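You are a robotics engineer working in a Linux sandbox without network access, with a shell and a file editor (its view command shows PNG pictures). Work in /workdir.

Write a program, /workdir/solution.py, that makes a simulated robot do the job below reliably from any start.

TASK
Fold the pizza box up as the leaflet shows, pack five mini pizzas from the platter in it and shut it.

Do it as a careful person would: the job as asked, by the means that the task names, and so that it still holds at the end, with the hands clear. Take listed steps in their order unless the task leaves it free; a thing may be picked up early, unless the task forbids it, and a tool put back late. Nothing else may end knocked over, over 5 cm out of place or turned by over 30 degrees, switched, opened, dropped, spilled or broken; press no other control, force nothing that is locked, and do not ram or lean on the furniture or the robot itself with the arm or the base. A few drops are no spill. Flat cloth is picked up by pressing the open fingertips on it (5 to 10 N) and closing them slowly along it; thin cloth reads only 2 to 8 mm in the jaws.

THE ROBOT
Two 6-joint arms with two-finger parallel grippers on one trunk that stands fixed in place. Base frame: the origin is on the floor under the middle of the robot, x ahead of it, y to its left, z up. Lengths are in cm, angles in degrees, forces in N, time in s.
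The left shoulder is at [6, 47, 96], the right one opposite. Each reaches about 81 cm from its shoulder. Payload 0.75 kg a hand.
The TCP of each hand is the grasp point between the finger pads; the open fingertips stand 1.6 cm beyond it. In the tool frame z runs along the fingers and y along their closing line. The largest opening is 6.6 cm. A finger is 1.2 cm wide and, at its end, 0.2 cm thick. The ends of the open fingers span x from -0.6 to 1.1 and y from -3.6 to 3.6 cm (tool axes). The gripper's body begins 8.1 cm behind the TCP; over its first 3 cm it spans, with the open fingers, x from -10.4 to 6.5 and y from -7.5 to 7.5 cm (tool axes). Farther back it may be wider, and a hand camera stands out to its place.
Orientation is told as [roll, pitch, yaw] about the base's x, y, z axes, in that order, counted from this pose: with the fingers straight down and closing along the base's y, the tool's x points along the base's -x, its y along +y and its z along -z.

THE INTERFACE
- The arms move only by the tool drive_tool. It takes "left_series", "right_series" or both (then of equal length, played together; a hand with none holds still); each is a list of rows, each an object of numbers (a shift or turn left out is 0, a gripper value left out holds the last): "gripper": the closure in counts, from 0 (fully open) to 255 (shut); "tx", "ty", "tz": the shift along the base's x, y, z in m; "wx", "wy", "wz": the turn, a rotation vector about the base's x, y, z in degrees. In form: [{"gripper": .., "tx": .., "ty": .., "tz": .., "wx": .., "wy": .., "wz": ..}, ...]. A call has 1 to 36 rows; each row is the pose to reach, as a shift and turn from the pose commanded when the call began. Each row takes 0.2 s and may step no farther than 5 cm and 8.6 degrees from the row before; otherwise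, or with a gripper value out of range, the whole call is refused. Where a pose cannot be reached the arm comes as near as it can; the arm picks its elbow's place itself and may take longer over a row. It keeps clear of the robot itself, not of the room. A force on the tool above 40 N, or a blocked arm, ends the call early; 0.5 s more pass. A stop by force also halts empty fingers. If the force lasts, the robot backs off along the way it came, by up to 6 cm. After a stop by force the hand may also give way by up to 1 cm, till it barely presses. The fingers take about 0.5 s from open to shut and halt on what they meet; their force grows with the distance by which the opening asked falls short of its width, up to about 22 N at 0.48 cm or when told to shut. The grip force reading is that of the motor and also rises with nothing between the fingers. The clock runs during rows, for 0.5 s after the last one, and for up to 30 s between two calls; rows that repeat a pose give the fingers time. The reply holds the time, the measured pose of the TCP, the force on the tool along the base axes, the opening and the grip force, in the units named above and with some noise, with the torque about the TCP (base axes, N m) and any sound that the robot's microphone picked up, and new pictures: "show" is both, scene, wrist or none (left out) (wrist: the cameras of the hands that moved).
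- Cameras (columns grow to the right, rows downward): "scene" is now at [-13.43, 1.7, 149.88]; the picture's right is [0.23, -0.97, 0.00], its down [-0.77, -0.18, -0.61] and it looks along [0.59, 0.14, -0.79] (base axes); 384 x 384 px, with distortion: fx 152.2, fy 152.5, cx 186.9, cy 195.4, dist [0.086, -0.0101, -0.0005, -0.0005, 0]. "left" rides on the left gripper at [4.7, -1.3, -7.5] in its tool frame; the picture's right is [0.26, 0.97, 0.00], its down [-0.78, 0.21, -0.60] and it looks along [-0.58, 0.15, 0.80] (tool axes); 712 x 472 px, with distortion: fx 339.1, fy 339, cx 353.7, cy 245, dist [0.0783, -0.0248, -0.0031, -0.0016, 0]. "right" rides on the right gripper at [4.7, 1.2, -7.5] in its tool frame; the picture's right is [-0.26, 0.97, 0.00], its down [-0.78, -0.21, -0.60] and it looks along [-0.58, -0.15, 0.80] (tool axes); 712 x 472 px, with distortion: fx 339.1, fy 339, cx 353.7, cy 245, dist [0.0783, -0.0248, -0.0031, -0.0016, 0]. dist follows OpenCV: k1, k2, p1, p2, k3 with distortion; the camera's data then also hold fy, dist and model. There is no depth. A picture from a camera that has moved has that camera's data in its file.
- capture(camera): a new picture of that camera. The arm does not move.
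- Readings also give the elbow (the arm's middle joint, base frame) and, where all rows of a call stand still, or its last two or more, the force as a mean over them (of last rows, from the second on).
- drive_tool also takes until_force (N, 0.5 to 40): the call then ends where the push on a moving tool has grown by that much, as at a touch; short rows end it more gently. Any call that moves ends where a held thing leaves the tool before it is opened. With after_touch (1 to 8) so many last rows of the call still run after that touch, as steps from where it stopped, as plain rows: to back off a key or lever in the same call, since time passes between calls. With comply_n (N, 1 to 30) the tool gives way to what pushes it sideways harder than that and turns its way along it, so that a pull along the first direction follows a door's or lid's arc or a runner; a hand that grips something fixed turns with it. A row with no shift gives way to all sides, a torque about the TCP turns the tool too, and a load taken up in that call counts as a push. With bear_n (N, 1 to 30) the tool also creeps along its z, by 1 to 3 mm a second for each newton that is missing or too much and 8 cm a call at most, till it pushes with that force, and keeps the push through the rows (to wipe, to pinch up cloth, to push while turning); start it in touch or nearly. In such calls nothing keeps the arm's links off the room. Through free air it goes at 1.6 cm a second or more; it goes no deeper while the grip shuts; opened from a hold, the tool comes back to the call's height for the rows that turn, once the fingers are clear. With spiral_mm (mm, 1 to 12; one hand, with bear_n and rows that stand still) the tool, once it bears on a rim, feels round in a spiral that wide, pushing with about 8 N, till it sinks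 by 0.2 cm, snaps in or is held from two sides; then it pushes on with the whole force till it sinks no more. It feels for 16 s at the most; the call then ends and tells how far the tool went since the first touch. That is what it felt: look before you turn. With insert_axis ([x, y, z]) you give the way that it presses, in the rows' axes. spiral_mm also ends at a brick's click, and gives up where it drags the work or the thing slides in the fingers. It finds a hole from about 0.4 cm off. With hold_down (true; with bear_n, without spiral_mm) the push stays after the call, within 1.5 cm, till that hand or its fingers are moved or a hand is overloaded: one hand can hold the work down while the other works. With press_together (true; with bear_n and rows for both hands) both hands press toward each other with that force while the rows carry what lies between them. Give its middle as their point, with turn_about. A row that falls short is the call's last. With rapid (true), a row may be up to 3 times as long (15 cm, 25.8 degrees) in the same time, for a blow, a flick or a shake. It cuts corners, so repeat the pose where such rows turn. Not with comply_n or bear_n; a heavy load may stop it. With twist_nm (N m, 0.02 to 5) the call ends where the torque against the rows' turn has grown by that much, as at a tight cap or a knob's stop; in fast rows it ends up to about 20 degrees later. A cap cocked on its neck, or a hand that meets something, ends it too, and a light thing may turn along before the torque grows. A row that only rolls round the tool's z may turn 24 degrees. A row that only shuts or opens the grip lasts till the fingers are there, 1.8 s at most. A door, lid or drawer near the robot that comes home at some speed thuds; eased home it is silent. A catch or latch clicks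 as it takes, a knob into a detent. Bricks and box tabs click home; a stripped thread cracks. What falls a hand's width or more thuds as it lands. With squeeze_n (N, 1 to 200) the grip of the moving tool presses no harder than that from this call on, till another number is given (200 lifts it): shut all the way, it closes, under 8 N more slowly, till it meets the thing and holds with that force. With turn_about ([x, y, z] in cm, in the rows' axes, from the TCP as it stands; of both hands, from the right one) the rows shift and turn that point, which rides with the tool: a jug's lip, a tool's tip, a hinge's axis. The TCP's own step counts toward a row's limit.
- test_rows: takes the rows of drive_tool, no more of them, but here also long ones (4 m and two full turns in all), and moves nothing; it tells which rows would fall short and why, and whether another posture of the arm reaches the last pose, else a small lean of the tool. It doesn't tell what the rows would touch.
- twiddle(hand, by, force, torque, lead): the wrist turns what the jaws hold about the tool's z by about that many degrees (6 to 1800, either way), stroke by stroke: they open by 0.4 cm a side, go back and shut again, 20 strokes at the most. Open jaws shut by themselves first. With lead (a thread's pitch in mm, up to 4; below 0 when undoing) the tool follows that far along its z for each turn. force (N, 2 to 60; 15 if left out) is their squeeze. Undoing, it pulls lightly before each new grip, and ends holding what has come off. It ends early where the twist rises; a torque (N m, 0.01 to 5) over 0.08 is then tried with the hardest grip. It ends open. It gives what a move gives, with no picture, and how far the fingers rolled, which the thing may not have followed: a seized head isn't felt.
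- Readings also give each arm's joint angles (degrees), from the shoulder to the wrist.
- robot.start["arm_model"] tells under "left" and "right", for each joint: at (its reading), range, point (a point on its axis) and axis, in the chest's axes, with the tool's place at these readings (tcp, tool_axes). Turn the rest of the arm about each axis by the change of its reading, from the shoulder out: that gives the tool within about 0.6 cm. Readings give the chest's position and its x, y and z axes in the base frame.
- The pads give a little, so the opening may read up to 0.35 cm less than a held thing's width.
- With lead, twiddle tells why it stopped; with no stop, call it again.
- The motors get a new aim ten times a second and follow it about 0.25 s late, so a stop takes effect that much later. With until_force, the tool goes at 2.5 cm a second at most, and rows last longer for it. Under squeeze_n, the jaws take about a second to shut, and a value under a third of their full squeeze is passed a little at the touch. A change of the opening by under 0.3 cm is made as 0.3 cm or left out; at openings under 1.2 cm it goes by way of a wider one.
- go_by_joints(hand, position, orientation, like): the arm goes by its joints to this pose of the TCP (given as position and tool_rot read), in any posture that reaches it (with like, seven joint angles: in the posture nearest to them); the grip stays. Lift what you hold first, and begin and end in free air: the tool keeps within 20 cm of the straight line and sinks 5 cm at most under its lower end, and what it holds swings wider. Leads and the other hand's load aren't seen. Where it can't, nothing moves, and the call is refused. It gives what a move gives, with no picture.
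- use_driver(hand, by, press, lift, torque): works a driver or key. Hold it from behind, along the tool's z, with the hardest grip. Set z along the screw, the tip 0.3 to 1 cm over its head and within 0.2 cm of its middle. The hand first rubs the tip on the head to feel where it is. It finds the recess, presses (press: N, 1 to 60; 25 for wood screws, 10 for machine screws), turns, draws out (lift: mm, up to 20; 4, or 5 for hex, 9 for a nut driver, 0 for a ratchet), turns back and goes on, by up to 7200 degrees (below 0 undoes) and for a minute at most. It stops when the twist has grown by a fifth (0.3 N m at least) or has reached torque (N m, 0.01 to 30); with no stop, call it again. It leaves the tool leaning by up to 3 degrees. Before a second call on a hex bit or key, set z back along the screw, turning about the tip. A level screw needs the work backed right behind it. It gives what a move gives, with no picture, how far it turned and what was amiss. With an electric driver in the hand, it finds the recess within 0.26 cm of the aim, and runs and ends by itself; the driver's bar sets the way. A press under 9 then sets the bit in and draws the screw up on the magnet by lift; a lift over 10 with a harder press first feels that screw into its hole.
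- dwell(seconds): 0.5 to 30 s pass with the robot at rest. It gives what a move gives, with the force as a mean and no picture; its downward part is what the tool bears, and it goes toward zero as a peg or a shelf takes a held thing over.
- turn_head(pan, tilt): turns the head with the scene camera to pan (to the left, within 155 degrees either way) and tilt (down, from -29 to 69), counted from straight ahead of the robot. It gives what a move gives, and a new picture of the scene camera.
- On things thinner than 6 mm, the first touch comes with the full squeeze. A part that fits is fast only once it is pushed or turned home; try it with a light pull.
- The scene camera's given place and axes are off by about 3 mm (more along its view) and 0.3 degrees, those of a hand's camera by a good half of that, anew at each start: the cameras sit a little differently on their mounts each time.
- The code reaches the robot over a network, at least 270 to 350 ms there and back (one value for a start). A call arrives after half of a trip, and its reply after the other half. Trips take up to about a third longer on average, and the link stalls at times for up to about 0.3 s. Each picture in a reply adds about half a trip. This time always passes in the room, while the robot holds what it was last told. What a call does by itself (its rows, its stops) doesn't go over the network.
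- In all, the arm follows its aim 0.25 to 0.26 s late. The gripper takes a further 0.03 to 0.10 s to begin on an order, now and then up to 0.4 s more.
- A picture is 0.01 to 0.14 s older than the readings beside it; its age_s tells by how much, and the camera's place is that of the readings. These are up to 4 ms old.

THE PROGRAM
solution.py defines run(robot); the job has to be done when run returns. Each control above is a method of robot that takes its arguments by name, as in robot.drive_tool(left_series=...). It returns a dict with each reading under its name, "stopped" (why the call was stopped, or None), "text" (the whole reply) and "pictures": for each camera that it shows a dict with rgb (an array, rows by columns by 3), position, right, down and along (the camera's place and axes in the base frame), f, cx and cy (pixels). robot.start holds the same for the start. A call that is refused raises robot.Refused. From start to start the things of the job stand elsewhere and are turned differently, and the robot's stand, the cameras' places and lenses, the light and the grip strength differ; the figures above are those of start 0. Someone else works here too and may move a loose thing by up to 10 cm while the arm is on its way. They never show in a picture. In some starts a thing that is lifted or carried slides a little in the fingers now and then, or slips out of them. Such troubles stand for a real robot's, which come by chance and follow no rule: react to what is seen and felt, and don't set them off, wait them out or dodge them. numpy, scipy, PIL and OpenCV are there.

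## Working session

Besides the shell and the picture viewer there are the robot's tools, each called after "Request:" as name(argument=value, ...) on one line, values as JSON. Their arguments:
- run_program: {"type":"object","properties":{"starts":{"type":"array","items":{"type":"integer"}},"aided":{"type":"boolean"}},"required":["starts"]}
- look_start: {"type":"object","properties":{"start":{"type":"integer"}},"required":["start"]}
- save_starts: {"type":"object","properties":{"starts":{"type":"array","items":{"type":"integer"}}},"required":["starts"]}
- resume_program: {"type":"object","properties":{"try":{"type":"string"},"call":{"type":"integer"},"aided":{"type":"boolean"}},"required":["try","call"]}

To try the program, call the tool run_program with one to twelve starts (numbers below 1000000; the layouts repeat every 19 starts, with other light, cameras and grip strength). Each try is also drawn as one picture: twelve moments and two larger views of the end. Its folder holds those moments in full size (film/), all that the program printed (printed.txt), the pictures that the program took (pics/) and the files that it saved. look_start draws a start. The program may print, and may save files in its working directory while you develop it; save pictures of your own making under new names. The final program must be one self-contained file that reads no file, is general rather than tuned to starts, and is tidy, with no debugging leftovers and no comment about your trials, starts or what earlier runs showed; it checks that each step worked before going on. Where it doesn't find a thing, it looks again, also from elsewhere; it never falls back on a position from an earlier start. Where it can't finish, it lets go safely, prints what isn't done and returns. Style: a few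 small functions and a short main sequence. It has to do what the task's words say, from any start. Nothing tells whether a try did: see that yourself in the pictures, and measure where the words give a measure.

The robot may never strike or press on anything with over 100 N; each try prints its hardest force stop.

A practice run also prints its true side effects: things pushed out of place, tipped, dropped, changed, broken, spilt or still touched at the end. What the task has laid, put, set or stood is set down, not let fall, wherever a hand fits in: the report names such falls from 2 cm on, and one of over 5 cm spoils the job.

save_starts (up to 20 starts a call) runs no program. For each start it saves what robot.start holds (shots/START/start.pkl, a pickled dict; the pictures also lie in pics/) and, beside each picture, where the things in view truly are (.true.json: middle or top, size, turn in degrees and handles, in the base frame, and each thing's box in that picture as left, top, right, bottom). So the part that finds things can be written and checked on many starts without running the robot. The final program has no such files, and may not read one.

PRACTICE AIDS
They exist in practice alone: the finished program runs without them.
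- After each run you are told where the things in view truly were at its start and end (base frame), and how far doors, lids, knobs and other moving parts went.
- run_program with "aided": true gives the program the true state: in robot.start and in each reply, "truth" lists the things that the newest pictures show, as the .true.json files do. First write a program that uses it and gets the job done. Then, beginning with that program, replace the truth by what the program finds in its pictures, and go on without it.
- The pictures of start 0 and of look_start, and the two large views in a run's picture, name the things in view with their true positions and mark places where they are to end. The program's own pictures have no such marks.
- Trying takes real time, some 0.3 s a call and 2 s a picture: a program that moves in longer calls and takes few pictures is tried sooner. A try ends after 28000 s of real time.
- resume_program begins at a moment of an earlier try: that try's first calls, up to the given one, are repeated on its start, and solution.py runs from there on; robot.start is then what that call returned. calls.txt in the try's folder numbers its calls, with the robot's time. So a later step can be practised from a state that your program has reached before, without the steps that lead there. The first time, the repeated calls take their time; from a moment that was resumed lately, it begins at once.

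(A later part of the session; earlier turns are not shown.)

```bash
cd /workdir; cat src/e_job.py
```

```text
# ---------------------------------------------------------------- the job

def about(angles, spread=10):
    """A guess that creases are near these angles."""
    return {name: (angle, angle - spread, angle + spread) for name, angle in angles.items()}


SIDES = {'-': -1, '+': 1}
PIZZAS = 5
NICKS = (1.5, 14), (2.5, 20), (0, 15), (3.5, 13), (1, 22)
SPOTS = [(3.9, 4.8), (-3.9, 4.8), (0, 0.1), (3.9, -4.6), (-3.9, -4.6)]
ROLLED = about({'front': 90, 'top': 87, 'inner': 92, 'side-': 90, 'side+': 90, 'front ear-': 90, 'front ear+': 90}, 2)
SPRUNG = {'front': (52, 20, 80), 'top': (57, 10, 80), 'side-': (74, 60, 92), 'side+': (74, 60, 92), 'inner': (50, 0, 70),
          'front ear-': (74, 50, 100), 'front ear+': (74, 50, 100)}
OPEN_LID = [about({'back': back, 'lid': lid, 'flap': 52}, 12) for back, lid in ((50, 52), (46, 37), (74, 64), (24, 4))]


def leans(best):
    return best + np.array([0, 8, -8, 16, -16, 24, 32])


def look_at_flap(bench, arm, name):
    """Look at a flap from both its sides: from one alone, a low flap looks much like a high one."""
    crease, out = flap(name)[:2]
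    bench.look(arm, crease, facing=heading(-out if out @ (crease - bench.box.local(arm.shoulder)) > -15 else out))


def nick(bench, arm, name, *also):
    """Leave a flat flap standing a little off the table; also names a crease that may share the bend."""
    def expect(lifted):
        bench.expect({name: (12, 7, 25) if lifted else (0, -3, 20), **{other: (3 * lifted, -2, 10) for other in also}})

    def once(attempt):
        expect(False)
        bench.begin(arm, (nicking(name, lean, *NICKS[attempt % len(NICKS)]) for lean in (0, 4, -4, 10, -10)))
        bench.go_on(arm, 3)
        expect(arm.width > arm.gap + 0.4)

    bench.insist('lift the edge of the ' + name, lambda: bench.box.angles[name] >= 6.5, once, lambda: look_at_flap(bench, arm, name), 12)


def curl(bench, arm, name, least, top, lean):
    """Curl a flap, again and again, till it rests at least so far up."""
    def once(_):
        angle = bench.box.angles[name]
        rest = spring_back(curl_path(FLAPS[name][2], angle, top)[1][-1][2])
        bench.expect({name: (rest, min(angle - 6, 20), rest + 20)})
        bench.do(arm, (curling(name, angle, top, lean) for lean in leans(lean)))

    nick(bench, arm, name)
    bench.insist('fold the ' + name, lambda: bench.box.angles[name] >= least, once, lambda: look_at_flap(bench, arm, name), 8)


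def raise_sides(bench):
    """Fold the sides well past upright, as they spring back. The front's edge is lifted first, while nothing is in the way."""
    nick(bench, bench.right, 'inner', 'top')
    bench.park(bench.right)
    curl(bench, bench.left, 'side-', 66, 150, 10)
    curl(bench, bench.left, 'side+', 66, 150, 0)


def tuck_ear(bench, arm, name, least, top, lean):
    side, end = SIDES[name[-1]], 1 if 'back' in name else -1

    def once(attempt):
        angle, wall, farther = bench.box.angles[name], bench.box.angles['side' + name[-1]], min(top + 8 * attempt, 178)
        bench.hold(bench.other(arm), *((-7, 20, 38) if end > 0 else (6, 18, 37)))
        bench.expect({name: (spring_back(farther), min(angle - 6, 20), 110)})
        bench.do(arm, (tucking_ear(side, end, wall, angle, farther, lean) for lean in leans(lean)))

    bench.insist('tuck the ' + name, lambda: bench.box.angles[name] >= least, once, lambda: bench.look(arm, (side * 7, end * 7, 2), 16, 12))


def tuck_ears(bench):
    tuck_ear(bench, bench.left, 'back ear+', 86, 178, 20)
    tuck_ear(bench, bench.left, 'back ear-', 86, 178, 10)
    bench.park(bench.left, bench.right)
    tuck_ear(bench, bench.right, 'front ear-', 62, 145, 15)
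    tuck_ear(bench, bench.right, 'front ear+', 62, 145, 30)


def raise_front(bench):
    def push_over(_):
        bench.hold(bench.left, 6, 18, 37)
        edge = bench.box.point('inner', [0, -20.2, 0]) - flap('front')[0]
        bench.expect({'front': (50, min(bench.box.angles['front'] - 4, 20), 70), 'top': (2, 0, 14)})
        bench.do(bench.right, (stroking('front', heading([-edge[1], edge[2]]), 115, lean, 20, 6, 0.5) for lean in leans(0)))

    bench.insist('raise the front wall', lambda: bench.box.angles['front'] >= 40, push_over, lambda: bench.look(bench.right, (0, -12, 2), 20, 0), 6)


def roll_front(bench):
    """Roll the inner wall over the front ears. The left hand holds first one side upright, then the other, so that their ears get caught."""
    def clamp(side):
        bench.begin(bench.left, (clamping(side, lean) for lean in leans(25)))
        bench.go_on(bench.left)

    def roll(_):
        angles, bench.rig.heard = bench.box.angles, ''
        bench.expect(SPRUNG)
        clamp(1)
        bench.begin(bench.right, (rolling(angles['front'], angles['top'] + angles['inner'], lean) + seating(lean) for lean in range(0, 30, 4)))
        bench.go_on(bench.right, 2)
        clamp(-1)
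        bench.go_on(bench.right)
        if not bench.repeat(bench.right, lambda: 0.6 < bench.right.width < 1.2):
            raise Trouble('the two walls are not together')
        bench.go_on(bench.right)
        bench.finish(bench.left)
        bench.expect(ROLLED, SPRUNG)
        ridge = np.array([-7, bench.box.local(bench.right.pose(bench.right.q)[0])[1] + 0.5, WALL + 0.2])
        bench.begin(bench.left, (pressing(ridge, jaws(ACROSS, FORWARD, 38, lean)[0], 25, UP * 4 - FORWARD * 12) for lean in (5, 10, 15)))
        bench.go_on(bench.left)
        bench.go_until(bench.right, lambda: 'click' in bench.rig.heard)
        bench.park(bench.left)
        if 'click' in bench.rig.heard:
            bench.expect(ROLLED)

    bench.park(*bench.rig.arms)
    bench.move_box(bench.home.but((PACK_X - bench.home.place[0], -6)), 1.5, 8)
    bench.insist('roll the front wall', lambda: bench.box.angles['front'] > 82 and bench.box.angles['inner'] > 80, roll,
                 lambda: bench.look(bench.right, (0, -6, 2), 18, 12))
    bench.park(bench.right)


def raise_lid(bench):
    """Fold the lid's wings and flap while it still lies flat, and bring it up. The flap is left springy: that will hold the lid shut."""
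    def lift(_):
        bench.hold(bench.right, -4, 15, 25)
        angle = bench.box.angles['back']
        bench.expect({'back': (21, min(angle - 4, 0), 50)})
        bench.do(bench.left, (raising_lid(angle, lean) for lean in leans(0)))

    curl(bench, bench.left, 'wing+', 88, 178, -15)
    curl(bench, bench.left, 'flap', 46, 109, 5)
    curl(bench, bench.left, 'wing-', 88, 178, 5)
    bench.insist('raise the lid', lambda: bench.box.angles['back'] >= 12, lift, lambda: bench.look(bench.left, (0, 20, 4), 24))
    bench.park(*bench.rig.arms)


def pizzas_in_box(bench):
    """The places of the packed pizzas in the box's axes, from two views."""
    arm, target, packed = bench.right, np.array([-2.5, -2.5, 0]), []
    for view in bench.look(arm, target, 26, 10), bench.view(arm, target, 24, 10, bench.azimuth(arm, target) + 35):
        for place in map(bench.box.local, find_pizzas(view, bench.box.world([0, 0, CARD + PIZZA_HEIGHT]), 14)):
            if np.abs(place[:2]).max() < 8.5 and all(np.linalg.norm(place - other) > 3 for other in packed):
                packed.append(place)
    return packed


def free_spot(packed):
    """The next place in the box with room for a pizza and the fingers."""
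    def room(spot):
        return min([0.3] + [np.linalg.norm(p[:2] - spot - [du, 0]) - need for p in packed for du, need in ((0, 5.4), (-3.1, 3), (3.1, 3))])

    others = [(u, v) for v in np.linspace(5.2, -4.8, 21) for u in np.linspace(4.4, -4.4, 23)]
    return np.array([*max(SPOTS + others, key=room), CARD + PIZZA_HEIGHT / 2])


def next_pizza(bench):
    """The rough place, in the box's axes, of the nearest pizza that is not yet packed."""
    middle = np.array([42, -18, bench.box.place[2] + PLATTER_HEIGHT + PIZZA_HEIGHT])
    for attempt in range(5):
        if attempt == 1:
            bench.park(bench.right)
        view = bench.overview(attempt) if attempt < 3 else bench.view(bench.right, np.array([0, -20.0 * (attempt - 2), 0]), 30, 5, 20)
        found = [p for p in map(bench.box.local, find_pizzas(view, middle, 36)) if np.abs(p[:2]).max() > 11]
        if found:
            return min(found, key=np.linalg.norm) - UP * PIZZA_HEIGHT / 2
    raise Trouble('no more pizzas to be seen')


def close_sight(bench, source):
    """Go on toward a pizza and see where its middle truly is: on the platter, or lower down on the table. Also gives whether that is exact."""
    arm = bench.right
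    picture = bench.go_on(arm)['pictures'][arm.name]
    view, rough = View(picture, *arm.camera(picture, arm.q)), bench.box.world(source)
    for place in sorted(find_pizzas(view, rough + UP * PIZZA_HEIGHT / 2, 12), key=lambda p: np.linalg.norm(p - rough))[:1]:
        ring = place[:2] + 3.6 * np.array([[cos_sin(a) for a in range(0, 360, 10)]])
        tan, _, clear, _ = view.from_above(view.layers, bench.box.place[2] + PLATTER_HEIGHT, ring)[0].T
        top = bench.box.place[2] + PIZZA_HEIGHT + PLATTER_HEIGHT * (np.median(tan[clear > 0.5]) > view.grey + 0.06)
        place = view.eye + (place - view.eye) * (top - view.eye[2]) / (place[2] - view.eye[2])
        exact = sauce_centre(view, place)
        return bench.box.local(place if exact is None else exact) - UP * PIZZA_HEIGHT / 2, exact is not None
    return None, False


def aim_at_pizza(bench, target):
    """Bring the open fingers just over a pizza, checking on the way that it is where they aim."""
    arm, source = bench.right, None
    for _ in range(7):
        aimed = next_pizza(bench) if source is None else source
        grip = bench.azimuth(arm, aimed) + 20
        bench.begin(arm, (moving_pizza(aimed, pointing(grip, tilt), target, pointing(82, tilt)) for tilt in range(10, 40, 5)))
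        for tolerance in (1.2, 0.4):
            source, exact = close_sight(bench, aimed)
            if not exact or np.linalg.norm(source - aimed) > tolerance:
                break
        else:
            return
        bench.todo[arm] = []
    raise Trouble('no clear sight of a pizza')


def pack(bench):
    def one_more(_):
        aim_at_pizza(bench, free_spot(packed))
        for count in (2, 1):
            bench.go_on(bench.right, count)
            if bench.right.width < 3.5:
                print('The pizza is not in the fingers.')
                return bench.let_go()

    def count():
        packed[:] = pizzas_in_box(bench)

    packed = []
    bench.move_box(bench.home, 1.5, 14)
    bench.insist('pack all the pizzas', lambda: len(packed) >= PIZZAS, one_more, count, 14, False)


def lid_angle(bench):
    return bench.box.angles['back'] + bench.box.angles['lid']


def tuck_lid(bench):
    """Swing the lid over with the left hand; the right takes it on and bends its flap in behind the front wall."""
    left, right, angles = bench.left, bench.right, bench.box.angles
    bench.expect(about({'back': 88, 'lid': 68}), *OPEN_LID)
    bench.begin(right, (pressing(np.array([0, -9.9, WALL]), pointing(85 - more, 55), 10, FORWARD * 10 + UP * 4) for more in (0, 10, 20)))
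    bench.go_on(right)
    bench.begin(left, (swinging_lid(angles['back'], angles['lid'], azimuth) for azimuth in (-75, -65, -55)))
    bench.go_on(left)
    bench.finish(right)
    bench.go_on(left)
    bench.look(right, (0, -10, 4), 16, 40)
    bench.expect(about({'back': 88, 'lid': 88, 'flap': 88}), *OPEN_LID)
    if lid_angle(bench) < 145:
        raise Trouble('the lid has not come over')
    bench.begin(right, (tucking_flap(lid_angle(bench), bench.box.angles['flap'], lean) for lean in leans(3)))
    bench.go_on(right)
    bench.begin(left, (backing(azimuth) for azimuth in (-80, -65)))
    bench.go_on(left)
    bench.finish(right)
    bench.park(left)


def shut(bench):
    """Tuck the lid in and, once it is seen to stay, press it home."""
    def look():
        bench.look(bench.right, (0, -6, 4), 20, 35)

    def once(_):
        if lid_angle(bench) < 162:
            tuck_lid(bench)
            look()
        if lid_angle(bench) >= 162:
            bench.expect(about({'back': 88, 'lid': 94, 'flap': 86}, 6), *OPEN_LID)
            bench.do(bench.right, (pressing(np.array([0, -7, WALL]), pointing(70, tilt), 5) for tilt in (30, 36)))

    bench.insist('shut the lid', lambda: lid_angle(bench) > 174, once, look, 5, False)


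def tidy_up(bench):
    """If the platter was pushed aside, push the shut box out of its place and draw it back."""
    def push_box(_):
        way = bench.box.axes[:, 1]
        shift = way * next((d for d in range(1, 30) if not crowds(bench.box.but(way * d), home)), 30) + way
        bench.push(bench.right, bench.box.world([0, -10.3, 2.5]), shift)
        bench.box = bench.box.but(shift)

    def draw_platter(attempt):
        first, last = (flat(bench.box.local(p.place)) + UP * (PLATTER_HEIGHT - CARD) for p in (bench.platter, home))
        bench.do(bench.right, (dragging(first, last + unit(last - first), axes, 14 + 2 * attempt) for axes in bench.upright(bench.right, first)))

    home = bench.platter_home
    if home:
        bench.insist('push the box aside', lambda: not crowds(bench.box, home), push_box, lambda: bench.search(30, 10), at_home=False)
        bench.find_platter()
        bench.insist('draw the platter back', lambda: np.linalg.norm(bench.platter.place - home.place) < 2.5, draw_platter,
                     bench.find_platter, at_home=False)


STEPS = lay_out, raise_sides, tuck_ears, raise_front, roll_front, raise_lid, pack, shut, tidy_up


def run(robot):
    bench, left_to_do = Bench(robot), list(STEPS)
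    try:
        while left_to_do:
            left_to_do[0](bench)
            del left_to_do[0]
        bench.park(*bench.rig.arms)
    except Trouble as trouble:
        print('Stopped: %s. Not done: %s.' % (trouble, ', '.join(step.__name__.replace('_', ' ') for step in left_to_do) or 'clearing the hands'))
        bench.let_go()
```

```bash
cd /workdir; cat src/a_arm.py
```

```text
"""Fold a pizza box from its flat blank, pack five mini pizzas in it and shut it.

Lengths are in cm, forces in N, angles in degrees; joint vectors are in radians.
The box's own axes are u (across), v (from the front wall to the lid) and z (up).
"""
import cv2
import numpy as np
from scipy.optimize import least_squares
from scipy.spatial import KDTree
from scipy.spatial.transform import Rotation

UP = np.array([0.0, 0.0, 1.0])
NO_PUSH = np.zeros(3)


class Trouble(Exception):
    """A step did not go as planned."""


class OutOfReach(Trouble):
    """An arm cannot follow a movement."""


# ---------------------------------------------------------------- rotations

def rz(a):
    c, s = np.cos(a), np.sin(a)
    return np.array([[c, -s, 0], [s, c, 0], [0, 0, 1.0]])


def ry(a):
    c, s = np.cos(a), np.sin(a)
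    return np.array([[c, 0, s], [0, 1.0, 0], [-s, 0, c]])


def rotvec(turn):
    return Rotation.from_matrix(turn).as_rotvec()


def rotation(vector):
    return Rotation.from_rotvec(vector).as_matrix()


def cos_sin(degrees):
    return np.cos(np.radians(degrees)), np.sin(np.radians(degrees))


def heading(v):
    return np.degrees(np.arctan2(v[1], v[0]))


def wrapped(degrees):
    return (degrees + 180) % 360 - 180


def steps(first, last, size):
    """Values after first, up to last, no more than size apart."""
    return np.linspace(first, last, int(abs(last - first) / size) + 2)[1:]


# ---------------------------------------------------------------- the arms

DOWN = np.diag([-1.0, 1.0, -1.0])
OPEN = 6.6
TIP = 1.6
UPPER_ARM, FOREARM, HAND, ELBOW_BEND = 30.594, 30.0, 19.97, np.radians(11.31)
LIMITS = np.radians([[-175, 175], [-104, 70], [26, 178], [-175, 175], [-105, 126], [-175, 175]])
GIVE = np.radians([0.75, 0.15, 0.15, 0.8, 0.4, 0.0]) / 100
FINGER_BALLS = (0.15, 1.1, 0.5), (0.4, 0, 0.8), (0.7, -1.6, 1.15), (0.9, -3.6, 1.7), (0.7, -6.0, 2.3)
BODY_BALLS = ([(0, y, -9.5, 2.4) for y in (-5.8, -3, 0, 3, 5.8)] + [(0, 0, z, 3.3) for z in (-12.5, -16, -20)]
              + [(-8.0, 0, -11.3, 3.0), (-4.5, 0, -12.3, 1.6), (5.2, 1.2, -8.3, 1.5), (3, 1.0, -9.5, 1.3)])
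ERROR_SIZE = np.r_[np.radians([1, 1, 1, 2.5, 2.5, 2.5]), [0.2] * 3, np.radians([0.2, 0.2, 0.2, 0.1, 0.5])]


def pointing(azimuth, tilt, roll=0.0):
    """Tool axes with the fingers leaning by tilt from straight down toward azimuth."""
    return rz(np.radians(azimuth)) @ ry(-np.radians(tilt)) @ rz(np.radians(roll)) @ DOWN


class Arm:
    """Kinematics of one arm, with the errors of its readings and the sag of its soft joints.

    error holds six joint offsets, the shift and turn of the hand camera, and two bends under weight.
    """

    def __init__(self, name, reply):
        self.name, self.sign = name, 1.0 if name == 'right' else -1.0
        self.shoulder = np.array([6.0, -47.0 * self.sign, 96.0])
        self.error, self.softness, self.lags = np.zeros(14), np.ones((2, 6)), []
        self.gap = OPEN
        self.read(reply)
        self.halt()

    def read(self, reply):
        rough = np.radians(np.delete(reply[self.name + '_joint angles'], 2))
        axes = Rotation.from_euler('xyz', reply[self.name + '_tool_rot'], degrees=True).as_matrix() @ DOWN
        fine = self.inverse(np.array(reply[self.name + '_position']), axes, rough)
        self.q = rough if fine is None or np.abs(fine - rough).max() > 0.02 else fine
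        self.width = reply[self.name + '_grip_width']

    def halt(self):
        """Take the present place as the goal; the commanded pose is then known only roughly."""
        self.goal, self.way, self.push, self.adrift = self.q.copy(), np.zeros(6), NO_PUSH, True
        self.command = self.forward(self.q + self.lead(self.q))

    def chain(self, q):
        """TCP, tool axes, and the axis and place of each joint."""
        s = self.sign
        waist = rz(s * q[0])
        elbow = self.shoulder + waist @ ry(q[1] + ELBOW_BEND)[:, 2] * UPPER_ARM
        fore = waist @ ry(q[1] + q[2])
        wrist = elbow + fore[:, 2] * FOREARM
        rolled = fore @ rz(s * q[3])
        axes = rolled @ ry(q[4]) @ rz(s * q[5])
        hinges = np.array([s * UP, waist[:, 1], waist[:, 1], s * fore[:, 2], rolled[:, 1], s * axes[:, 2]])
        return wrist + axes[:, 2] * HAND, axes, hinges, np.array([self.shoulder] * 2 + [elbow] + [wrist] * 3)

    def forward(self, q):
        return self.chain(q)[:2]

    def inverse(self, p, axes, near):
        w = p - axes[:, 2] * HAND - self.shoulder
        span = np.linalg.norm(w)
        if span > UPPER_ARM + FOREARM - 0.05:
            return None
        waist = np.arctan2(w[1], w[0])
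        elbow = np.arccos(np.clip((span ** 2 - UPPER_ARM ** 2 - FOREARM ** 2) / (2 * UPPER_ARM * FOREARM), -1, 1))
        upper = np.arctan2(np.hypot(w[0], w[1]), w[2]) - np.arctan2(FOREARM * np.sin(elbow), UPPER_ARM + FOREARM * np.cos(elbow))
        m = (rz(waist) @ ry(upper + elbow)).T @ axes
        rolls, pitch = np.arctan2([m[1, 2], m[2, 1]], [m[0, 2], -m[2, 0]]), np.arccos(np.clip(m[2, 2], -1, 1))
        postures = []
        for flip in (0, 1):
            a, b = self.sign * ((rolls + flip * np.pi + np.pi) % (2 * np.pi) - np.pi)
            postures.append(np.array([self.sign * waist, upper - ELBOW_BEND, elbow + ELBOW_BEND, a, pitch * (1 - 2 * flip), b]))
        return postures[0] if near is None else min(postures, key=lambda q: np.abs(q - near).sum())

    def balls(self, q, gap):
        """Balls (x, y, z, radius) that roughly fill the hand and the forearm."""
        p, axes, _, places = self.chain(q)
        hand = np.array([(0.3, side * (gap / 2 + y), z, r) for side in (-1, 1) for y, z, r in FINGER_BALLS] + BODY_BALLS) * [1, self.sign, 1, 1]
        return np.vstack([np.c_[p + hand[:, :3] @ axes.T, hand[:, 3]], np.c_[np.linspace(places[3], places[2], 8), np.full(8, 3.0)]])

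    def clearance(self, plan, other):
        """How near the rows of a plan bring this arm to the other one."""
        mine, others = np.vstack([self.balls(q, gap) for q, gap, _ in plan])[:, None], other.balls(other.goal, other.gap)
        return (np.linalg.norm(mine[..., :3] - others[:, :3], axis=-1) - mine[..., 3] - others[:, 3]).min()

    def weight(self, q):
        """Torque of the arm's own weight at each joint, in N m."""
        _, axes, hinges, places = self.chain(q)
        torque = np.zeros(6)
        for mass, centre, joints in ((0.8, (places[1] + places[2]) / 2, 2), (0.9, places[2] * 0.45 + places[3] * 0.55, 3),
                                     (0.75, places[3] + axes[:, 2] * 8, 6)):
            arm = centre - places
            torque[:joints] += mass * 0.0981 * (hinges[:, 1] * arm[:, 0] - hinges[:, 0] * arm[:, 1])[:joints]
        return torque

    def offset(self, q):
        """True joint angles less their readings."""
        torque = self.weight(q)
        return self.error[:6] + [0, 0, self.error[12] * (torque[2] - 3.3), 0, self.error[13] * torque[4], 0]

    def pose(self, q):
        """The true TCP and tool axes at the readings q."""
        return self.forward(q + self.offset(q))

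    def solve(self, p, axes, near=None):
        """The readings at which the tool truly has this pose."""
        q = self.inverse(p, axes, near)
        if q is None or np.any(q < LIMITS[:, 0]) or np.any(q > LIMITS[:, 1]):
            raise OutOfReach('the %s hand cannot reach %s' % (self.name, np.round(p)))
        return q - self.offset(q)

    def camera(self, picture, q):
        """The true axes and place of the hand camera in a picture taken at the readings q."""
        (p0, axes0), (p1, axes1), (axes, eye) = self.forward(q), self.pose(q), camera_of(picture)
        return axes1 @ rotation(self.error[9:12]) @ axes0.T @ axes, p1 + axes1 @ (axes0.T @ (eye - p0) + self.error[6:9])

    def sag_and_friction(self, q):
        torque = self.weight(q)
        return np.radians([-0.148 * torque * [0, 1, 1, 0, 0, 0],
                           self.way * (np.abs(torque) * [0, 0.112, 0.125, 0, 0, 0] + [0.1, 0, 0, 0.2, 0.19, 0.2])])

    def lead(self, q):
        """How far the command has to run ahead for the joints to come to rest at q."""
        return (self.sag_and_friction(q) * self.softness).sum(0)

    def strain(self, q, push):
        """The further lead that makes the fingertips push with this force."""
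        p, axes, hinges, places = self.chain(q)
        return GIVE * (np.cross(hinges, p + axes[:, 2] * TIP - places) @ push)

    def learn_softness(self):
        """Refit the sag and friction of shoulder and elbow from a free move that has just ended."""
        self.lags.append((self.sag_and_friction(self.goal), self.inverse(*self.command, self.goal) - self.q))
        for j in (1, 2):
            model = np.array([parts[:, j] for parts, _ in self.lags]) / np.radians(0.2)
            found = np.array([lag[j] for _, lag in self.lags]) / np.radians(0.2)
            self.softness[:, j] = np.linalg.solve(model.T @ model + 25 * np.eye(2), model.T @ found + 25)

    def aim(self, q, gap, push):
        """Make q the goal; gives the pose and gap to command for it."""
        strain = self.strain(q, push)
        moved = q + strain - self.goal - self.strain(self.goal, self.push)
        self.way = np.clip(self.way + moved / np.radians(0.12), -1, 1)
        if push[2] < -9:
            self.way[1:3] = np.sign(strain[1:3])
        self.goal, self.push, self.gap = q, push, gap
        return (*self.forward(q + self.lead(q) + strain), self.gap)

    def line(self, row, poses, step=1.0, turn=5.0):
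        """A plan of rows (joints, gap, push) from a row along straight lines through poses (TCP, axes, gap, push)."""
        q, _, push0 = row
        (p0, axes0), plan = self.pose(q), []
        for p, axes, gap, push in poses:
            spin = rotvec(axes @ axes0.T)
            count = max(np.linalg.norm(p - p0) / step, np.linalg.norm(push - push0) / 8, np.degrees(np.linalg.norm(spin)) / turn)
            for s in np.linspace(0, 1, int(count - 0.02) + 2)[1:]:
                before, q = q, self.solve(p0 + (p - p0) * s, rotation(spin * s) @ axes0, q)
                if np.abs(q - before).max() > 0.5:
                    raise OutOfReach('the %s wrist would flip near %s' % (self.name, np.round(p)))
                plan.append((q, gap, push0 + (push - push0) * s))
            p0, axes0, push0 = p, axes, push
        return plan

    def swing(self, q1, gap):
        """A plan of rows that turns all joints evenly to q1, in a low arch."""
        q0 = self.goal
        poses = [self.forward(q0 + (q1 - q0) * s) for s in np.linspace(0, 1, 11)]
        count = 10 * max(max(np.linalg.norm(a[0] - b[0]) / 2.8, np.degrees(np.linalg.norm(rotvec(a[1] @ b[1].T))) / 6)
                         for a, b in zip(poses, poses[1:]))
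        arch = np.array([0, -min(0.006 * count, 0.06), 0, 0, 0, 0])
        return [(q0 + (q1 - q0) * s + arch * np.sin(np.pi * s), gap, NO_PUSH) for s in np.linspace(0, 1, int(count) + 2)[1:]]


class Rig:
    """Sends plans to the robot and keeps track of what each arm was told."""

    def __init__(self, robot):
        self.robot, self.heard = robot, ''
        self.arms = self.left, self.right = Arm('left', robot.start), Arm('right', robot.start)

    def call(self, control, **arguments):
        try:
            reply = control(**arguments)
        except self.robot.Refused as refusal:
            for arm in self.arms:
                arm.halt()
            raise Trouble(refusal) from None
        for arm in self.arms:
            arm.read(reply)
        self.heard += ''.join(line for line in reply['text'].split('\n') if line.startswith('heard'))
        return reply

    def restate(self, arm, like):
        """Command the arm's pose anew, in full, after the robot has changed it."""
        p, axes = arm.command
        self.call(self.robot.go_by_joints, hand=arm.name, position=p.tolist(), like=np.insert(np.degrees(like), 2, 0).tolist(),
                  orientation=Rotation.from_matrix(axes @ DOWN).as_euler('xyz', degrees=True).tolist())
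        arm.adrift = False

    def fly(self, arm, q, gap):
        """Go through free air to the joints q."""
        self.play(arm, arm.swing(q, gap))
        if arm.adrift or np.abs(arm.q - q).max() > 0.35:
            self.restate(arm, q)

    def play(self, arm, plan, **options):
        """Play a plan of one arm; gives the last reply. Card that springs from the fingers is no reason to give up."""
        rows = self.spaced(arm.command, [arm.aim(*row) for row in plan])
        for _ in range(len(rows) // 36 + 8):
            reply = self.call(self.robot.drive_tool, **{arm.name + '_series': [self.row(arm, *row) for row in rows[:36]]}, **options)
            stop = reply['stopped']
            if stop and 'left the tool' not in stop:
                for each in self.arms:
                    each.halt()
                raise Trouble(stop)
            done = min(int(stop.split('row ')[1].split()[0]) if stop else 36, len(rows))
            arm.command, rows = rows[done - 1][:2], rows[done:]
            arm.adrift |= 'out of reach' in reply['text']
            for each in self.arms if stop else ():
                self.restate(each, each.q)
            if not rows:
                return reply
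        raise Trouble('the move kept being stopped')

    @staticmethod
    def spaced(was, rows):
        """The poses to command, with more put in where one row would step too far."""
        spaced = []
        for p, axes, gap in rows:
            shift, spin = p - was[0], rotvec(axes @ was[1].T)
            count = int(max(np.linalg.norm(shift) / 4.8, np.linalg.norm(spin) / 0.145))
            spaced += [(was[0] + shift * s, rotation(spin * s) @ was[1], gap) for s in np.linspace(0, 1, count + 2)[1:]]
            was = p, axes
        return spaced

    @staticmethod
    def row(arm, p, axes, gap):
        values = np.clip(255 * (1 - gap / OPEN), 0, 255), *(p - arm.command[0]) / 100, *np.degrees(rotvec(axes @ arm.command[1].T))
        return dict(zip(('gripper', 'tx', 'ty', 'tz', 'wx', 'wy', 'wz'), map(float, values)))
```

```bash
cd /workdir; cat src/c_moves.py
```

```text
# ---------------------------------------------------------------- movements
# A pose is (TCP, tool axes, gap of the jaws, push of the fingertips), in the box's own axes.
# A movement is a list of stages. The hand flies to its first pose and then goes in straight lines.

SKIN = CARD / 2
WALL = 5.1
PIZZA_HEIGHT, PLATTER_HEIGHT = 1.55, 1.2
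ROLL_AT = 5.0
PAD_GIVE = 0.008
ACROSS, FORWARD = flat((1, 0)), flat((0, -1))
BETWEEN_TIPS = np.array([0.3, 0, TIP])
FLAPS = {'side-': ((-9.65, 5), FORWARD, 4.8), 'side+': ((9.65, 7), FORWARD, 4.8), 'front': ((0, -10.16), ACROSS, 10.04),
         'inner': ((0, -15.64), ACROSS, 4.56), 'flap': ((0, 34.3), ACROSS, 4.1),
         'wing-': ((-9.2, 26), FORWARD, 3.95), 'wing+': ((9.2, 26), FORWARD, 3.95)}


def stage(*poses, step=1.0, turn=5.0, **options):
    return poses, step, turn, options


def pose(point, axes, spot, gap, push=NO_PUSH):
    """The pose that puts a spot of the tool at a point."""
    return point - axes @ spot, axes, gap, push


def jaws(out, along, rise, lean):
    """Tool axes that close along out, raised by rise, with the fingers leaning toward along; and the side of the outer finger."""
    (c, s), (lean_c, lean_s) = cos_sin(rise), cos_sin(lean)
    closing, fingers = out * c + UP * s, (out * s - UP * c) * lean_c + along * lean_s
    outer = 1 if np.cross(closing, fingers) @ along < 0 else -1
    return np.array([np.cross(outer * closing, fingers), outer * closing, fingers]).T, outer


def lowest(axes, gap, sides=(-1, 1)):
    """The lowest spot of the fingertips."""
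    corners = np.array([(x, side * (gap / 2 + y), TIP) for x in (-0.2, 0.8) for y in (0, 0.25) for side in sides])
    height = corners @ axes[2]
    return corners[height < height.min() + 0.03].mean(0)


def pad(gap, side, lean):
    """The spot at the end of one finger's pad."""
    return BETWEEN_TIPS + [np.clip(lean / 10, -0.5, 0.5), side * gap / 2, 0]


def flap(name):
    """Where a crease is worked, the directions outward and along it, and the length of its flap."""
    crease, along, length = FLAPS[name]
    return flat(crease) + UP * SKIN, flat(PANELS[name][2]), along, length


def wall_axes(out, angle):
    """The directions up a wall that is folded by angle, and away from its outer face."""
    c, s = cos_sin(angle)
    return out * c + UP * s, out * s - UP * c


def folded(name, point, **angles):
    return Box((0, 0, 0), 0, angles).point(name, point)


def spring_back(angle):
    """About where a crease comes to rest after it was folded so far."""
    return 0.56 * (angle - 10)


def pressing(point, axes, force, away=UP * 8):
    """Press on a point with shut fingers; then leave."""
    def at(shift, push=NO_PUSH):
        return pose(point + shift, axes, lowest(axes, 0), 0, push)

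    return [stage(at(UP * 6.5), at(UP * 0.7), at(UP * 0), at(UP * 0, -UP * force)),
            stage(at(UP * 0), at(UP * 0.7), at(away), step=2)]


def dragging(first, last, axes, force):
    """Press open fingertips on the card and slide them, and the card with them, from one point to another."""
    def at(point, lift, push=NO_PUSH):
        return pose(point + UP * (CARD + lift), axes, lowest(axes, OPEN), OPEN, push)

    slide = [at(point, 0, force * (0.7 * unit(last - first) - UP)) for point in (first, last, last, last)]
    return [stage(at(first, 8), at(first, 0.7), at(first, 0), at(first, 0, -UP * force)),
            stage(*slide, step=1.2),
            stage(at(last, 0, -UP * force), at(last, 0), at(last, 0.7), at(last, 8), step=2)]


def shoving(points, tools, gap=0.0, force=6):
    """Slide the fingertips along a row of points, each with its tool axes, and push an edge ahead of them; force bears on the table."""
    def at(i, shift=UP * 0, push=NO_PUSH):
        return pose(points[i] + shift, tools[i], lowest(tools[i], gap), gap, push)

    ways = unit(np.diff(points, axis=0))
    slide = [at(i + 1, push=force * (0.7 * way - UP)) for i, way in enumerate(ways)]
    return [stage(at(0, UP * 8), at(0, UP * 0.7), at(0), at(0, push=-UP * force)),
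            stage(*slide, *slide[-1:] * 2, at(-1), at(-1, UP * 0.5 - ways[-1] * 0.7), at(-1, UP * 8 - ways[-1] * 2), step=1.2)]


def nicking(name, lean, start, squeeze):
    """Break the crease of a flap that lies flat: one fingertip holds the card down, the other pad lifts the edge by friction.

    The pad starts as if the flap were already up by start degrees, so that it does not wedge on the table.
    """
    crease, out, along, length = flap(name)
    behind = 6.15 - length

    def at(a, press, short=0.0, gap=None, lift=0.0):
        edge = np.array([behind, -SKIN]) + np.dot((length, SKIN), wall_axes(np.array([1, 0, 0]), a))[::2]
        axes, outer = jaws(out, along, heading(edge), lean)
        gap = gap or np.linalg.norm(edge) - 0.1
        point = crease - out * (behind + 0.1) + UP * (SKIN + lift - PAD_GIVE * press)
        return pose(point, axes, lowest(axes, gap, [-outer]), gap - short, -UP * press - out * np.interp(a, [0, 8], [4, 9]) * (short > 0))

    return [stage(*[at(start, 0, 0, OPEN, lift) for lift in (7, 1, 0)], at(start, 7, 0, OPEN), *[at(start, 7)] * 3),
            stage(*[at(start, press) for press in (13, 19, 24)], *[at(start + a, 24, 1.3) for a in (0, 0, 0, 1.5, 3)], squeeze_n=13),
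            stage(*[at(a, 24, 1.3) for a in steps(start + 3, 40, 2)], squeeze_n=squeeze),
            stage(at(40, 10, 1.3)),
            stage(*[at(40, 6, 0, OPEN)] * 3, at(40, 0, 0, OPEN, 0.5), at(40, 0, 0, OPEN, 6), squeeze_n=200)]


def curl_path(length, angle, top, steepest=36):
    """One fingertip stays on the card behind a crease while the other pad sweeps the flap up to top.

    Gives how far behind the crease, and the rise of the closing line, the gap and the flap's angle along the way.
    """
    def face(radius, a):
        c, s = cos_sin(a)
        return np.array([behind + radius * c + SKIN * s, radius * s - SKIN * c - SKIN])

    def rise_for(edge, depth):
        return heading(edge) - np.degrees(np.arcsin(min(depth / np.linalg.norm(edge), 1)))

    behind = min(6.15 - length * cos_sin(angle)[0] - SKIN * cos_sin(angle)[1], length + 0.5)
    rise = max(-2.5, rise_for(face(length, angle), max(length - behind * cos_sin(steepest)[1], 0.8)))
    depth, path, radius = face(length, angle) @ cos_sin(rise + 90), [], None
    for a in np.arange(angle, top + 0.5, 4):
        if radius is None:
            rise = max(rise, rise_for(face(length, a), depth))
            if rise > steepest and a - steepest < 58:
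                break
            rise = min(rise, steepest)
            gap = face(length, a) @ cos_sin(rise)
            radius = behind * cos_sin(rise)[1] if a - rise > 90 else None
        if radius is not None:
            rise, gap = heading(face(radius, a)), np.linalg.norm(face(radius, a))
            if face(length, a) @ cos_sin(rise) < 0.3:
                break
        path.append((rise, gap, a))
    return behind, path


def curling(name, angle, top, lean):
    """Fold a flap farther with one hand, which holds the card down as it does so."""
    crease, out, along, length = flap(name)
    behind, path = curl_path(length, max(angle, 0), top)

    def at(rise, gap, lift=0.0, press=0.0, squeeze=0.0):
        axes, outer = jaws(out, along, rise, lean)
        return pose(crease - out * (behind + 0.1) + UP * (SKIN + lift), axes, lowest(axes, gap, [-outer]), gap - squeeze,
                    -UP * press - out * 5 * (squeeze > 0))

    first, (last, gap, end) = path[0][0], path[-1]
    sweep = [at(rise, gap - 0.1, 0, 28, 0.8 if a - rise < 45 else 0.35) for rise, gap, a in path]
    leave = max(last, 22) if end - last > 90 else last
    return [stage(at(first, OPEN, 7), at(first, OPEN, 1), at(first, OPEN), at(first, OPEN, 0, 7), *[at(first, path[0][1] - 0.1, 0, 7)] * 3),
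            stage(at(first, path[0][1] - 0.1, 0, 28), *sweep[:1] * 3, squeeze_n=10),
            stage(*sweep[1:], squeeze_n=10 if path[0][2] - first < 45 else 200),
            stage(*[at(r, g, 0, 6) for r, g in np.linspace((last, gap), (leave, OPEN), 5)], at(leave, OPEN, 0.5), at(leave, OPEN, 6), squeeze_n=200)]


def stroking(name, angle, top, lean, slant=5, preload=6, stiffness=1.0):
    """Get one pad under the raised edge of a wall, and push the wall over to top."""
    crease, out, along, length = flap(name)
    axes, outer = jaws(out, along, -slant, lean)

    def at(point, push=NO_PUSH):
        return pose(point, axes, pad(OPEN, outer, lean), OPEN, push)

    def edge(a):
        return crease + np.dot((length, SKIN), wall_axes(out, a))

    def tip(a):
        depth = np.interp(a, [50, 85], [min(edge(angle)[2] - 0.05, 1.2), 1.2])
        return edge(a) - depth * (UP + out * np.tan(np.radians(slant)) if a < 90 - slant else wall_axes(out, a)[0])

    def pushing(a):
        amounts = np.interp(a, [35, 70], [preload, 0]), stiffness * np.interp(a - angle, [0, 15, 145], [0, 3.5, 10])
        return at(tip(a), -np.dot(amounts, wall_axes(out, a)))

    near = tip(angle) + out * 0.7
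    back = [tip(a) + wall_axes(out, a)[1] * 0.3 for a in np.linspace(top, max(spring_back(top) - 11, 60), 5)[1:]]
    return [stage(at(flat(near) + UP * (near[2] + 7)), at(near + UP), at(near), at(tip(angle)), *[pushing(angle)] * 2),
            stage(*map(pushing, (angle + 2, *steps(angle + 2, top, 8), top))),
            stage(*map(at, back), at(back[-1] + UP * 5), step=1.5)]


def tucking_ear(side, end, wall, angle, top, lean):
    """Swing the ear at one end of a raised side inward with one fingertip; the other finger stays outside the side."""
    up_wall, off_wall = wall_axes(ACROSS * side, wall)
    ahead = -FORWARD * end
    crease = np.array([side * 9.65, end * 9.83, SKIN]) + up_wall * 2.7
    axes, outer = jaws(ACROSS * side, -ahead, 0, lean)

    def at(a, off=0.0, lift=0.0):
        c, s = cos_sin(a)
        off += SKIN + np.interp(a, [0, 60, 90, 140], [0.9, 0.8, 0.5, 0.25])
        point = crease + (ahead * c - off_wall * s) * 3.9 + (ahead * s + off_wall * c) * off
        gap = np.clip((crease - point) @ off_wall + 0.7, 0, OPEN)
        return pose(point + UP * lift, axes, pad(gap, -outer, 0), gap)

    rest = top / 2 - 5
    return [stage(at(angle, 1, 5), at(angle, 1)),
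            stage(at(angle), *map(at, steps(angle, top, 10)), at(top), at(top)),
            stage(*[at(a, 0.3) for a in steps(top, rest, 20)], at(rest, 0.5, 5), step=1.5)]


def clamping(side, lean):
    """Grip a side, pause while its ear springs forward, and hold it a little past upright; then let it go."""
    def at(out, height, gap, wall=88, press=0):
        return pose([side * (9.65 + out), 4, height], jaws(ACROSS * side, FORWARD, wall - 90, lean)[0], BETWEEN_TIPS, gap, -UP * press)

    return [stage(at(0.8, 8, 5), at(0.8, 1.3, 5), at(0.4, 1.3, 3), at(0.1, 1.3, 1.5), *[at(0.05, 1.3, 0)] * 6,
                  *[at(0, 1.3, 0, 90)] * 3, at(-0.05, 1.3, 0, 92.5, 6)),
            stage(at(0, 1.3, 0, 90), at(0, 1.3, 2), *[at(0.75, 1.3, 5)] * 2, at(0.75, 8.3, 5), step=1.5)]


def rolling(wall, roll, lean):
    """Stand the front wall up and fold its inner part level over the ears; then crease the narrow top hard, and go on down.

    A wall that was rolled before and has sprung back is stood up with the outer finger.
    """
    def over(wall, roll, slant, lever=3.56, force=5.0, off=None, shift=NO_PUSH):
        off, top = np.interp(roll, [0, 100], [0.3, 0]) if off is None else off, min(max(roll / 2, roll - 12), 96)
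        point = folded('inner', [ROLL_AT, -15.64 - lever, -SKIN - off], front=wall, top=top, inner=roll - top)
        axes, outer = jaws(FORWARD, ACROSS, -slant, lean)
        clear = np.interp(roll, [82, 84], [0.25, 0]) - (point - flap('front')[0]) @ wall_axes(FORWARD, wall)[1]
        gap = np.clip(clear / cos_sin(wall + slant)[1], np.interp(wall, [50, 80], [0, 4.4]) if roll < 83 else 0, OPEN)
        return pose(point + shift, axes, pad(gap, -outer, lean), gap, -wall_axes(FORWARD, wall + roll)[1] * force)

    def standing(a, shift=NO_PUSH):
        if roll < 50:
            return over(a, roll, 27, np.interp(wall - a, [0, 20], [3.56, 2.8]), 2, 0.4, shift)
        axes, outer = jaws(FORWARD, ACROSS, -40, lean)
        return pose(folded('front', [ROLL_AT, -13.7, -SKIN], front=a) + shift, axes, pad(OPEN, outer, lean), OPEN)

    inward = [over(90, 84, 27, lever) for lever in steps(3.56, 1.6, 0.35)]
    outward = [over(90, *way) for way in np.linspace((108, 25, 1.6, 9), (130, 15, 3.5, 5), 7)]
    return [stage(*[standing(wall - 20, FORWARD * 3.5 + UP * lift) for lift in (5, 0)], *map(standing, np.linspace(wall - 20, 88, 4))),
            stage(*[over(88, a, 27) for a in (25, 40, 55, 70) if a > roll], over(88, 82, 27), step=0.6),
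            stage(*inward, *[over(90, a, 26, 1.6, 10) for a in (*steps(84, 108, 4), 108, 108)], *outward, step=0.6)]


def seating(lean):
    """Pinch the front's two walls together, which drags the tabs over the base; then ease the grip and draw the walls down.

    Too hard a grip binds the inner wall on the ears and too light a one leaves the tabs beside their slots, so there are several tries.
    """
    def astride(height, slant=0, span=1, gap=0, press=0):
        axes, outer = jaws(FORWARD, ACROSS, -slant, lean)
        point = [ROLL_AT, -10.2 + (5 - height) * np.tan(np.radians(min(slant, 0))), height]
        return pose(point, axes, pad(span, outer, lean), gap, -UP * press)

    stages = []
    for height, grip in ((2.6, 12), (2.3, 9), (3.0, 15), (2.3, 7)):
        pinch = (1.7, 5, 3, 3), (1.6, -12, 3.2, 3.2), (1.6, -12, 3, 0), (1.9, -6, 2.2, 0), (height,)
        push = np.linspace((height, 0), (height, 18), 12), np.linspace((height, 18), (height - 0.4, 18), 20)
        stages += [stage(*[astride(*p) for p in pinch for _ in range(4)], step=0.4, turn=3, squeeze_n=200),
                   stage(*[astride(height)] * 3, squeeze_n=grip),
                   stage(*[astride(h, press=force) for h, force in np.vstack(push)])]
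    return stages + [stage(astride(2.2), *[astride(2.2, 0, 1.6, 3)] * 3, astride(8, 0, 1.6, 3), squeeze_n=200)]


def raising_lid(angle, lean, top=85):
    """Take the lid by its near wing, bring it upright to break the crease of the back wall, and ease it back."""
    def at(a, gap, shift=NO_PUSH):
        axes, _ = jaws(-ACROSS, FORWARD, 0, lean - np.interp(a, [20, 85], [0, 28]))
        return pose(folded('lid', [-9.15, 27, 2.2], back=a) + shift, axes, [0.3, 0, 1.0], gap)

    rest = top / 2 - 5
    return [stage(at(angle, 3.5, UP * 6), at(angle, 3.5)),
            stage(*[at(angle, 0)] * 5, squeeze_n=10),
            stage(*[at(a, 0) for a in (*steps(angle, top, 7), top, top, *steps(top, rest, 9))], step=1.5),
            stage(*[at(rest, 3)] * 3, at(rest, 3, FORWARD * 5 + UP * 6), step=1.5, squeeze_n=200)]


def swinging_lid(back, lid, azimuth):
    """Push the lid up from behind with shut fingers, then over to about 158 degrees; then leave.

    Its wings only enter while the back wall stands, so a lid that was bent before is pushed close to that wall.
    """
    def at(u, v, wall, total, force=0.0, shift=(0, 0)):
        point = folded('lid', [u, v, -0.2], back=wall, lid=total - wall)
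        return pose(point + [0, *shift], pointing(azimuth, 40), [np.interp(total, [100, 140], [-0.2, 0.8]), 0, TIP], 0, FORWARD * force)

    def by_edge(total, *shift):
        return at(np.interp(total, [90, 120], [0, -3]), np.interp(total, [60, 120], [32.8, 30.5]), min(total - lid, 86), total, 0, *shift)

    if lid > 25:
        near = [at(0, 17.4, back, back + lid, 0, shift) for shift in ((9, 6), (2.5, 0))]
        over = [at(0, 17.4, *way) for way in np.linspace((back, back + lid, 0), (91, 162, 3), 12)]
        return [stage(*near, *over, step=1.5), stage(over[-1]), stage(at(0, 17.4, 91, 162, 0, (3, 3)))]
    near = [by_edge(back + lid, shift) for shift in ((5, 4), (4, -1.5), (0.5, -1))]
    return [stage(*near, *map(by_edge, steps(back + lid, 130, 5)), step=1.5), stage(*map(by_edge, steps(130, 158, 5)), step=1.5),
            stage(by_edge(158, (3, 3)), step=1.5)]


def backing(azimuth):
    """Set shut fingers behind the back wall, so that the box cannot slide; then leave."""
    def at(v, height):
        return pose([0, v, height], pointing(azimuth, 8), [-0.25, 0, TIP], 0)

    return [stage(at(15, 10), at(12, 3.6), at(10.3, 3.6)), stage(at(13, 4), at(14, 12), step=1.5)]


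def tucking_flap(start, angle, lean):
    """Hold the half shut lid down with the upper finger; then bend its flap with the lower pad, and lower it in behind the front wall."""
    lever, span = 2.6, 4.5

    def rise_for(total, a):
        return np.degrees(np.arcsin((lever * cos_sin(a)[1] + SKIN) / span)) + total - 180

    def holding(total, rise, gap, back=0.0, lift=0.0):
        axes, upper = jaws(-FORWARD, ACROSS, rise, lean)
        return pose(folded('lid', [0, 32.3, -SKIN], back=90, lid=total - 90) + UP * lift - axes[:, 2] * back, axes, pad(gap, upper, lean), gap)

    def bending(total, a, force, shift=NO_PUSH):
        axes, upper = jaws(-FORWARD, ACROSS, rise_for(total, a), lean)
        point = folded('flap', [0, 34.3 + lever, -SKIN], back=90, lid=total - 90, flap=a)
        return pose(point + shift, axes, pad(span, -upper, lean), span, -FORWARD * force)

    way = (160, angle, 0), (160, 75, 1), (160, 90, 2.5), (161, 102, 3), (166, 103, 2.5), (170, 103, 2.5), (173, 99, 2), (173, 75, 0)
    return [stage(holding(start, 40, OPEN, 9), holding(start, 40, OPEN, 0.5, 0.5), *[holding(160, 40, OPEN)] * 2),
            stage(*[holding(160, rise, OPEN) for rise in steps(40, rise_for(160, angle), 5)], *[bending(*w) for w in way for _ in range(3)], step=0.3, turn=3),
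            stage(bending(172.5, 75, 0, FORWARD * 3 + UP * 5), step=1.5)]


def moving_pizza(source, grip, target, release):
    """Near a pizza with two halts for a picture and take it by its rim; carry it low to the box, just over the wall, and set it down."""
    def at(middle, axes, gap, height=None):
        return pose(middle if height is None else flat(middle) + UP * height, axes, [0.3, 0, 1.35], gap)

    low, high = PLATTER_HEIGHT + PIZZA_HEIGHT + 0.9, WALL + 2
    before_wall = min((p for p in np.linspace(source, target, 40) if np.abs(p[:2]).max() > 15), key=np.linalg.norm, default=source)
    return [stage(at(source, grip, OPEN, high), show='wrist'),
            stage(at(source, grip, OPEN, low), show='wrist'),
            stage(at(source, grip, OPEN), step=0.25, until_force=4.5),
            stage(*[at(source, grip, 0)] * 6, squeeze_n=4.5),
            stage(at(source, grip, 0, low + 0.4), at(before_wall, grip, 0, low + 0.4), *[at(before_wall, grip, 0, high)] * 2,
                  at(target, release, 0, high), step=2),
            stage(at(target, release, 0, target[2] + 1), *[at(target, release, 0)] * 2, step=1.5),
            stage(*[at(target, release, 6)] * 3, at(target, release, 6, high + 2), step=1.5, squeeze_n=200)]
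```

```bash
cd /workdir; cat dev/t_calls.py; cat runs/074_start57/printed.txt | cut -c1-220 | head -50; sed -n 440,470p runs/074_start57/calls.txt | cut -c1-200
```

```text
from newlib import *
L=readlog(sys.argv[1],False); a,b=int(sys.argv[2]),int(sys.argv[3]); keys=sys.argv[4].split(',') if len(sys.argv)>4 else []
import os
base=int(os.environ.get('BASE',0))
sts=sorted(glob.glob(rundir(sys.argv[1])+'/st_*.pkl'))
for e in L[a-base:b-base+1]:
    n=e['n']+base; r=e['rep']
    if 'left_position' not in r: print(n,e['name']); continue
    S=pickle.load(open(([s for s in sts if int(s[-7:-4])<n] or sts)[-1],'rb')); box=Box(*S['boxes'][0]); out=''
    for i,h in enumerate(('left','right')):
        if h+'_series' in e['kw']:
            arm=Arm(h,r); arm.error=S['arms'][i]['error']; p,R=arm.pose(arm.q); w=r[h+'_grip_width']
            tips=[box.local(p+R@np.array([0.3,s*w/2,TIP])) for s in (-1,1)]
            out+='%s %d rows tips %s %s F%s w%.2f/%.0f '%(h[0],len(e['kw'][h+'_series']),tips[0],tips[1],np.round(np.array(r[h+'_ft_force'])@box.axes),w,r[h+'_finger_force'])
    t=tangles(r); tb=tbox(r)
    print(n,e['name'][:5],out,' '.join('%s %.0f'%(k,t[k]) for k in keys if k in t),'' if tb is None else tb,r['stopped'] or '')
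Stopped: could not pack all the pizzas. Not done: pack, shut, tidy up.
END [40.7  4.  -1. ] side+ 89 top 90 front 89 inner 90 wing- 90 flap 56 lid -2 be+ 93
440 1346.7 s drive_tool
441 1349.3 s drive_tool
442 1350.3 s drive_tool
443 1353.6 s drive_tool
444 1355.9 s drive_tool
445 1359.7 s drive_tool
446 1361.0 s turn_head
447 1365.3 s drive_tool
448 1366.3 s drive_tool
449 1368.2 s drive_tool
450 1369.8 s drive_tool
451 1370.8 s drive_tool
452 1372.7 s drive_tool
453 1374.4 s drive_tool
454 1376.2 s drive_tool
455 1379.5 s drive_tool
456 1380.5 s drive_tool
457 1381.5 s go_by_joints
458 1385.6 s drive_tool
459 1386.7 s go_by_joints
460 1388.0 s turn_head
461 1391.6 s drive_tool
462 1392.7 s drive_tool
463 1396.3 s drive_tool
464 1399.6 s drive_tool
465 1400.6 s drive_tool
466 1403.1 s drive_tool
467 1404.1 s drive_tool
468 1405.6 s turn_head
469 1408.5 s drive_tool
470 1409.5 s drive_tool
```

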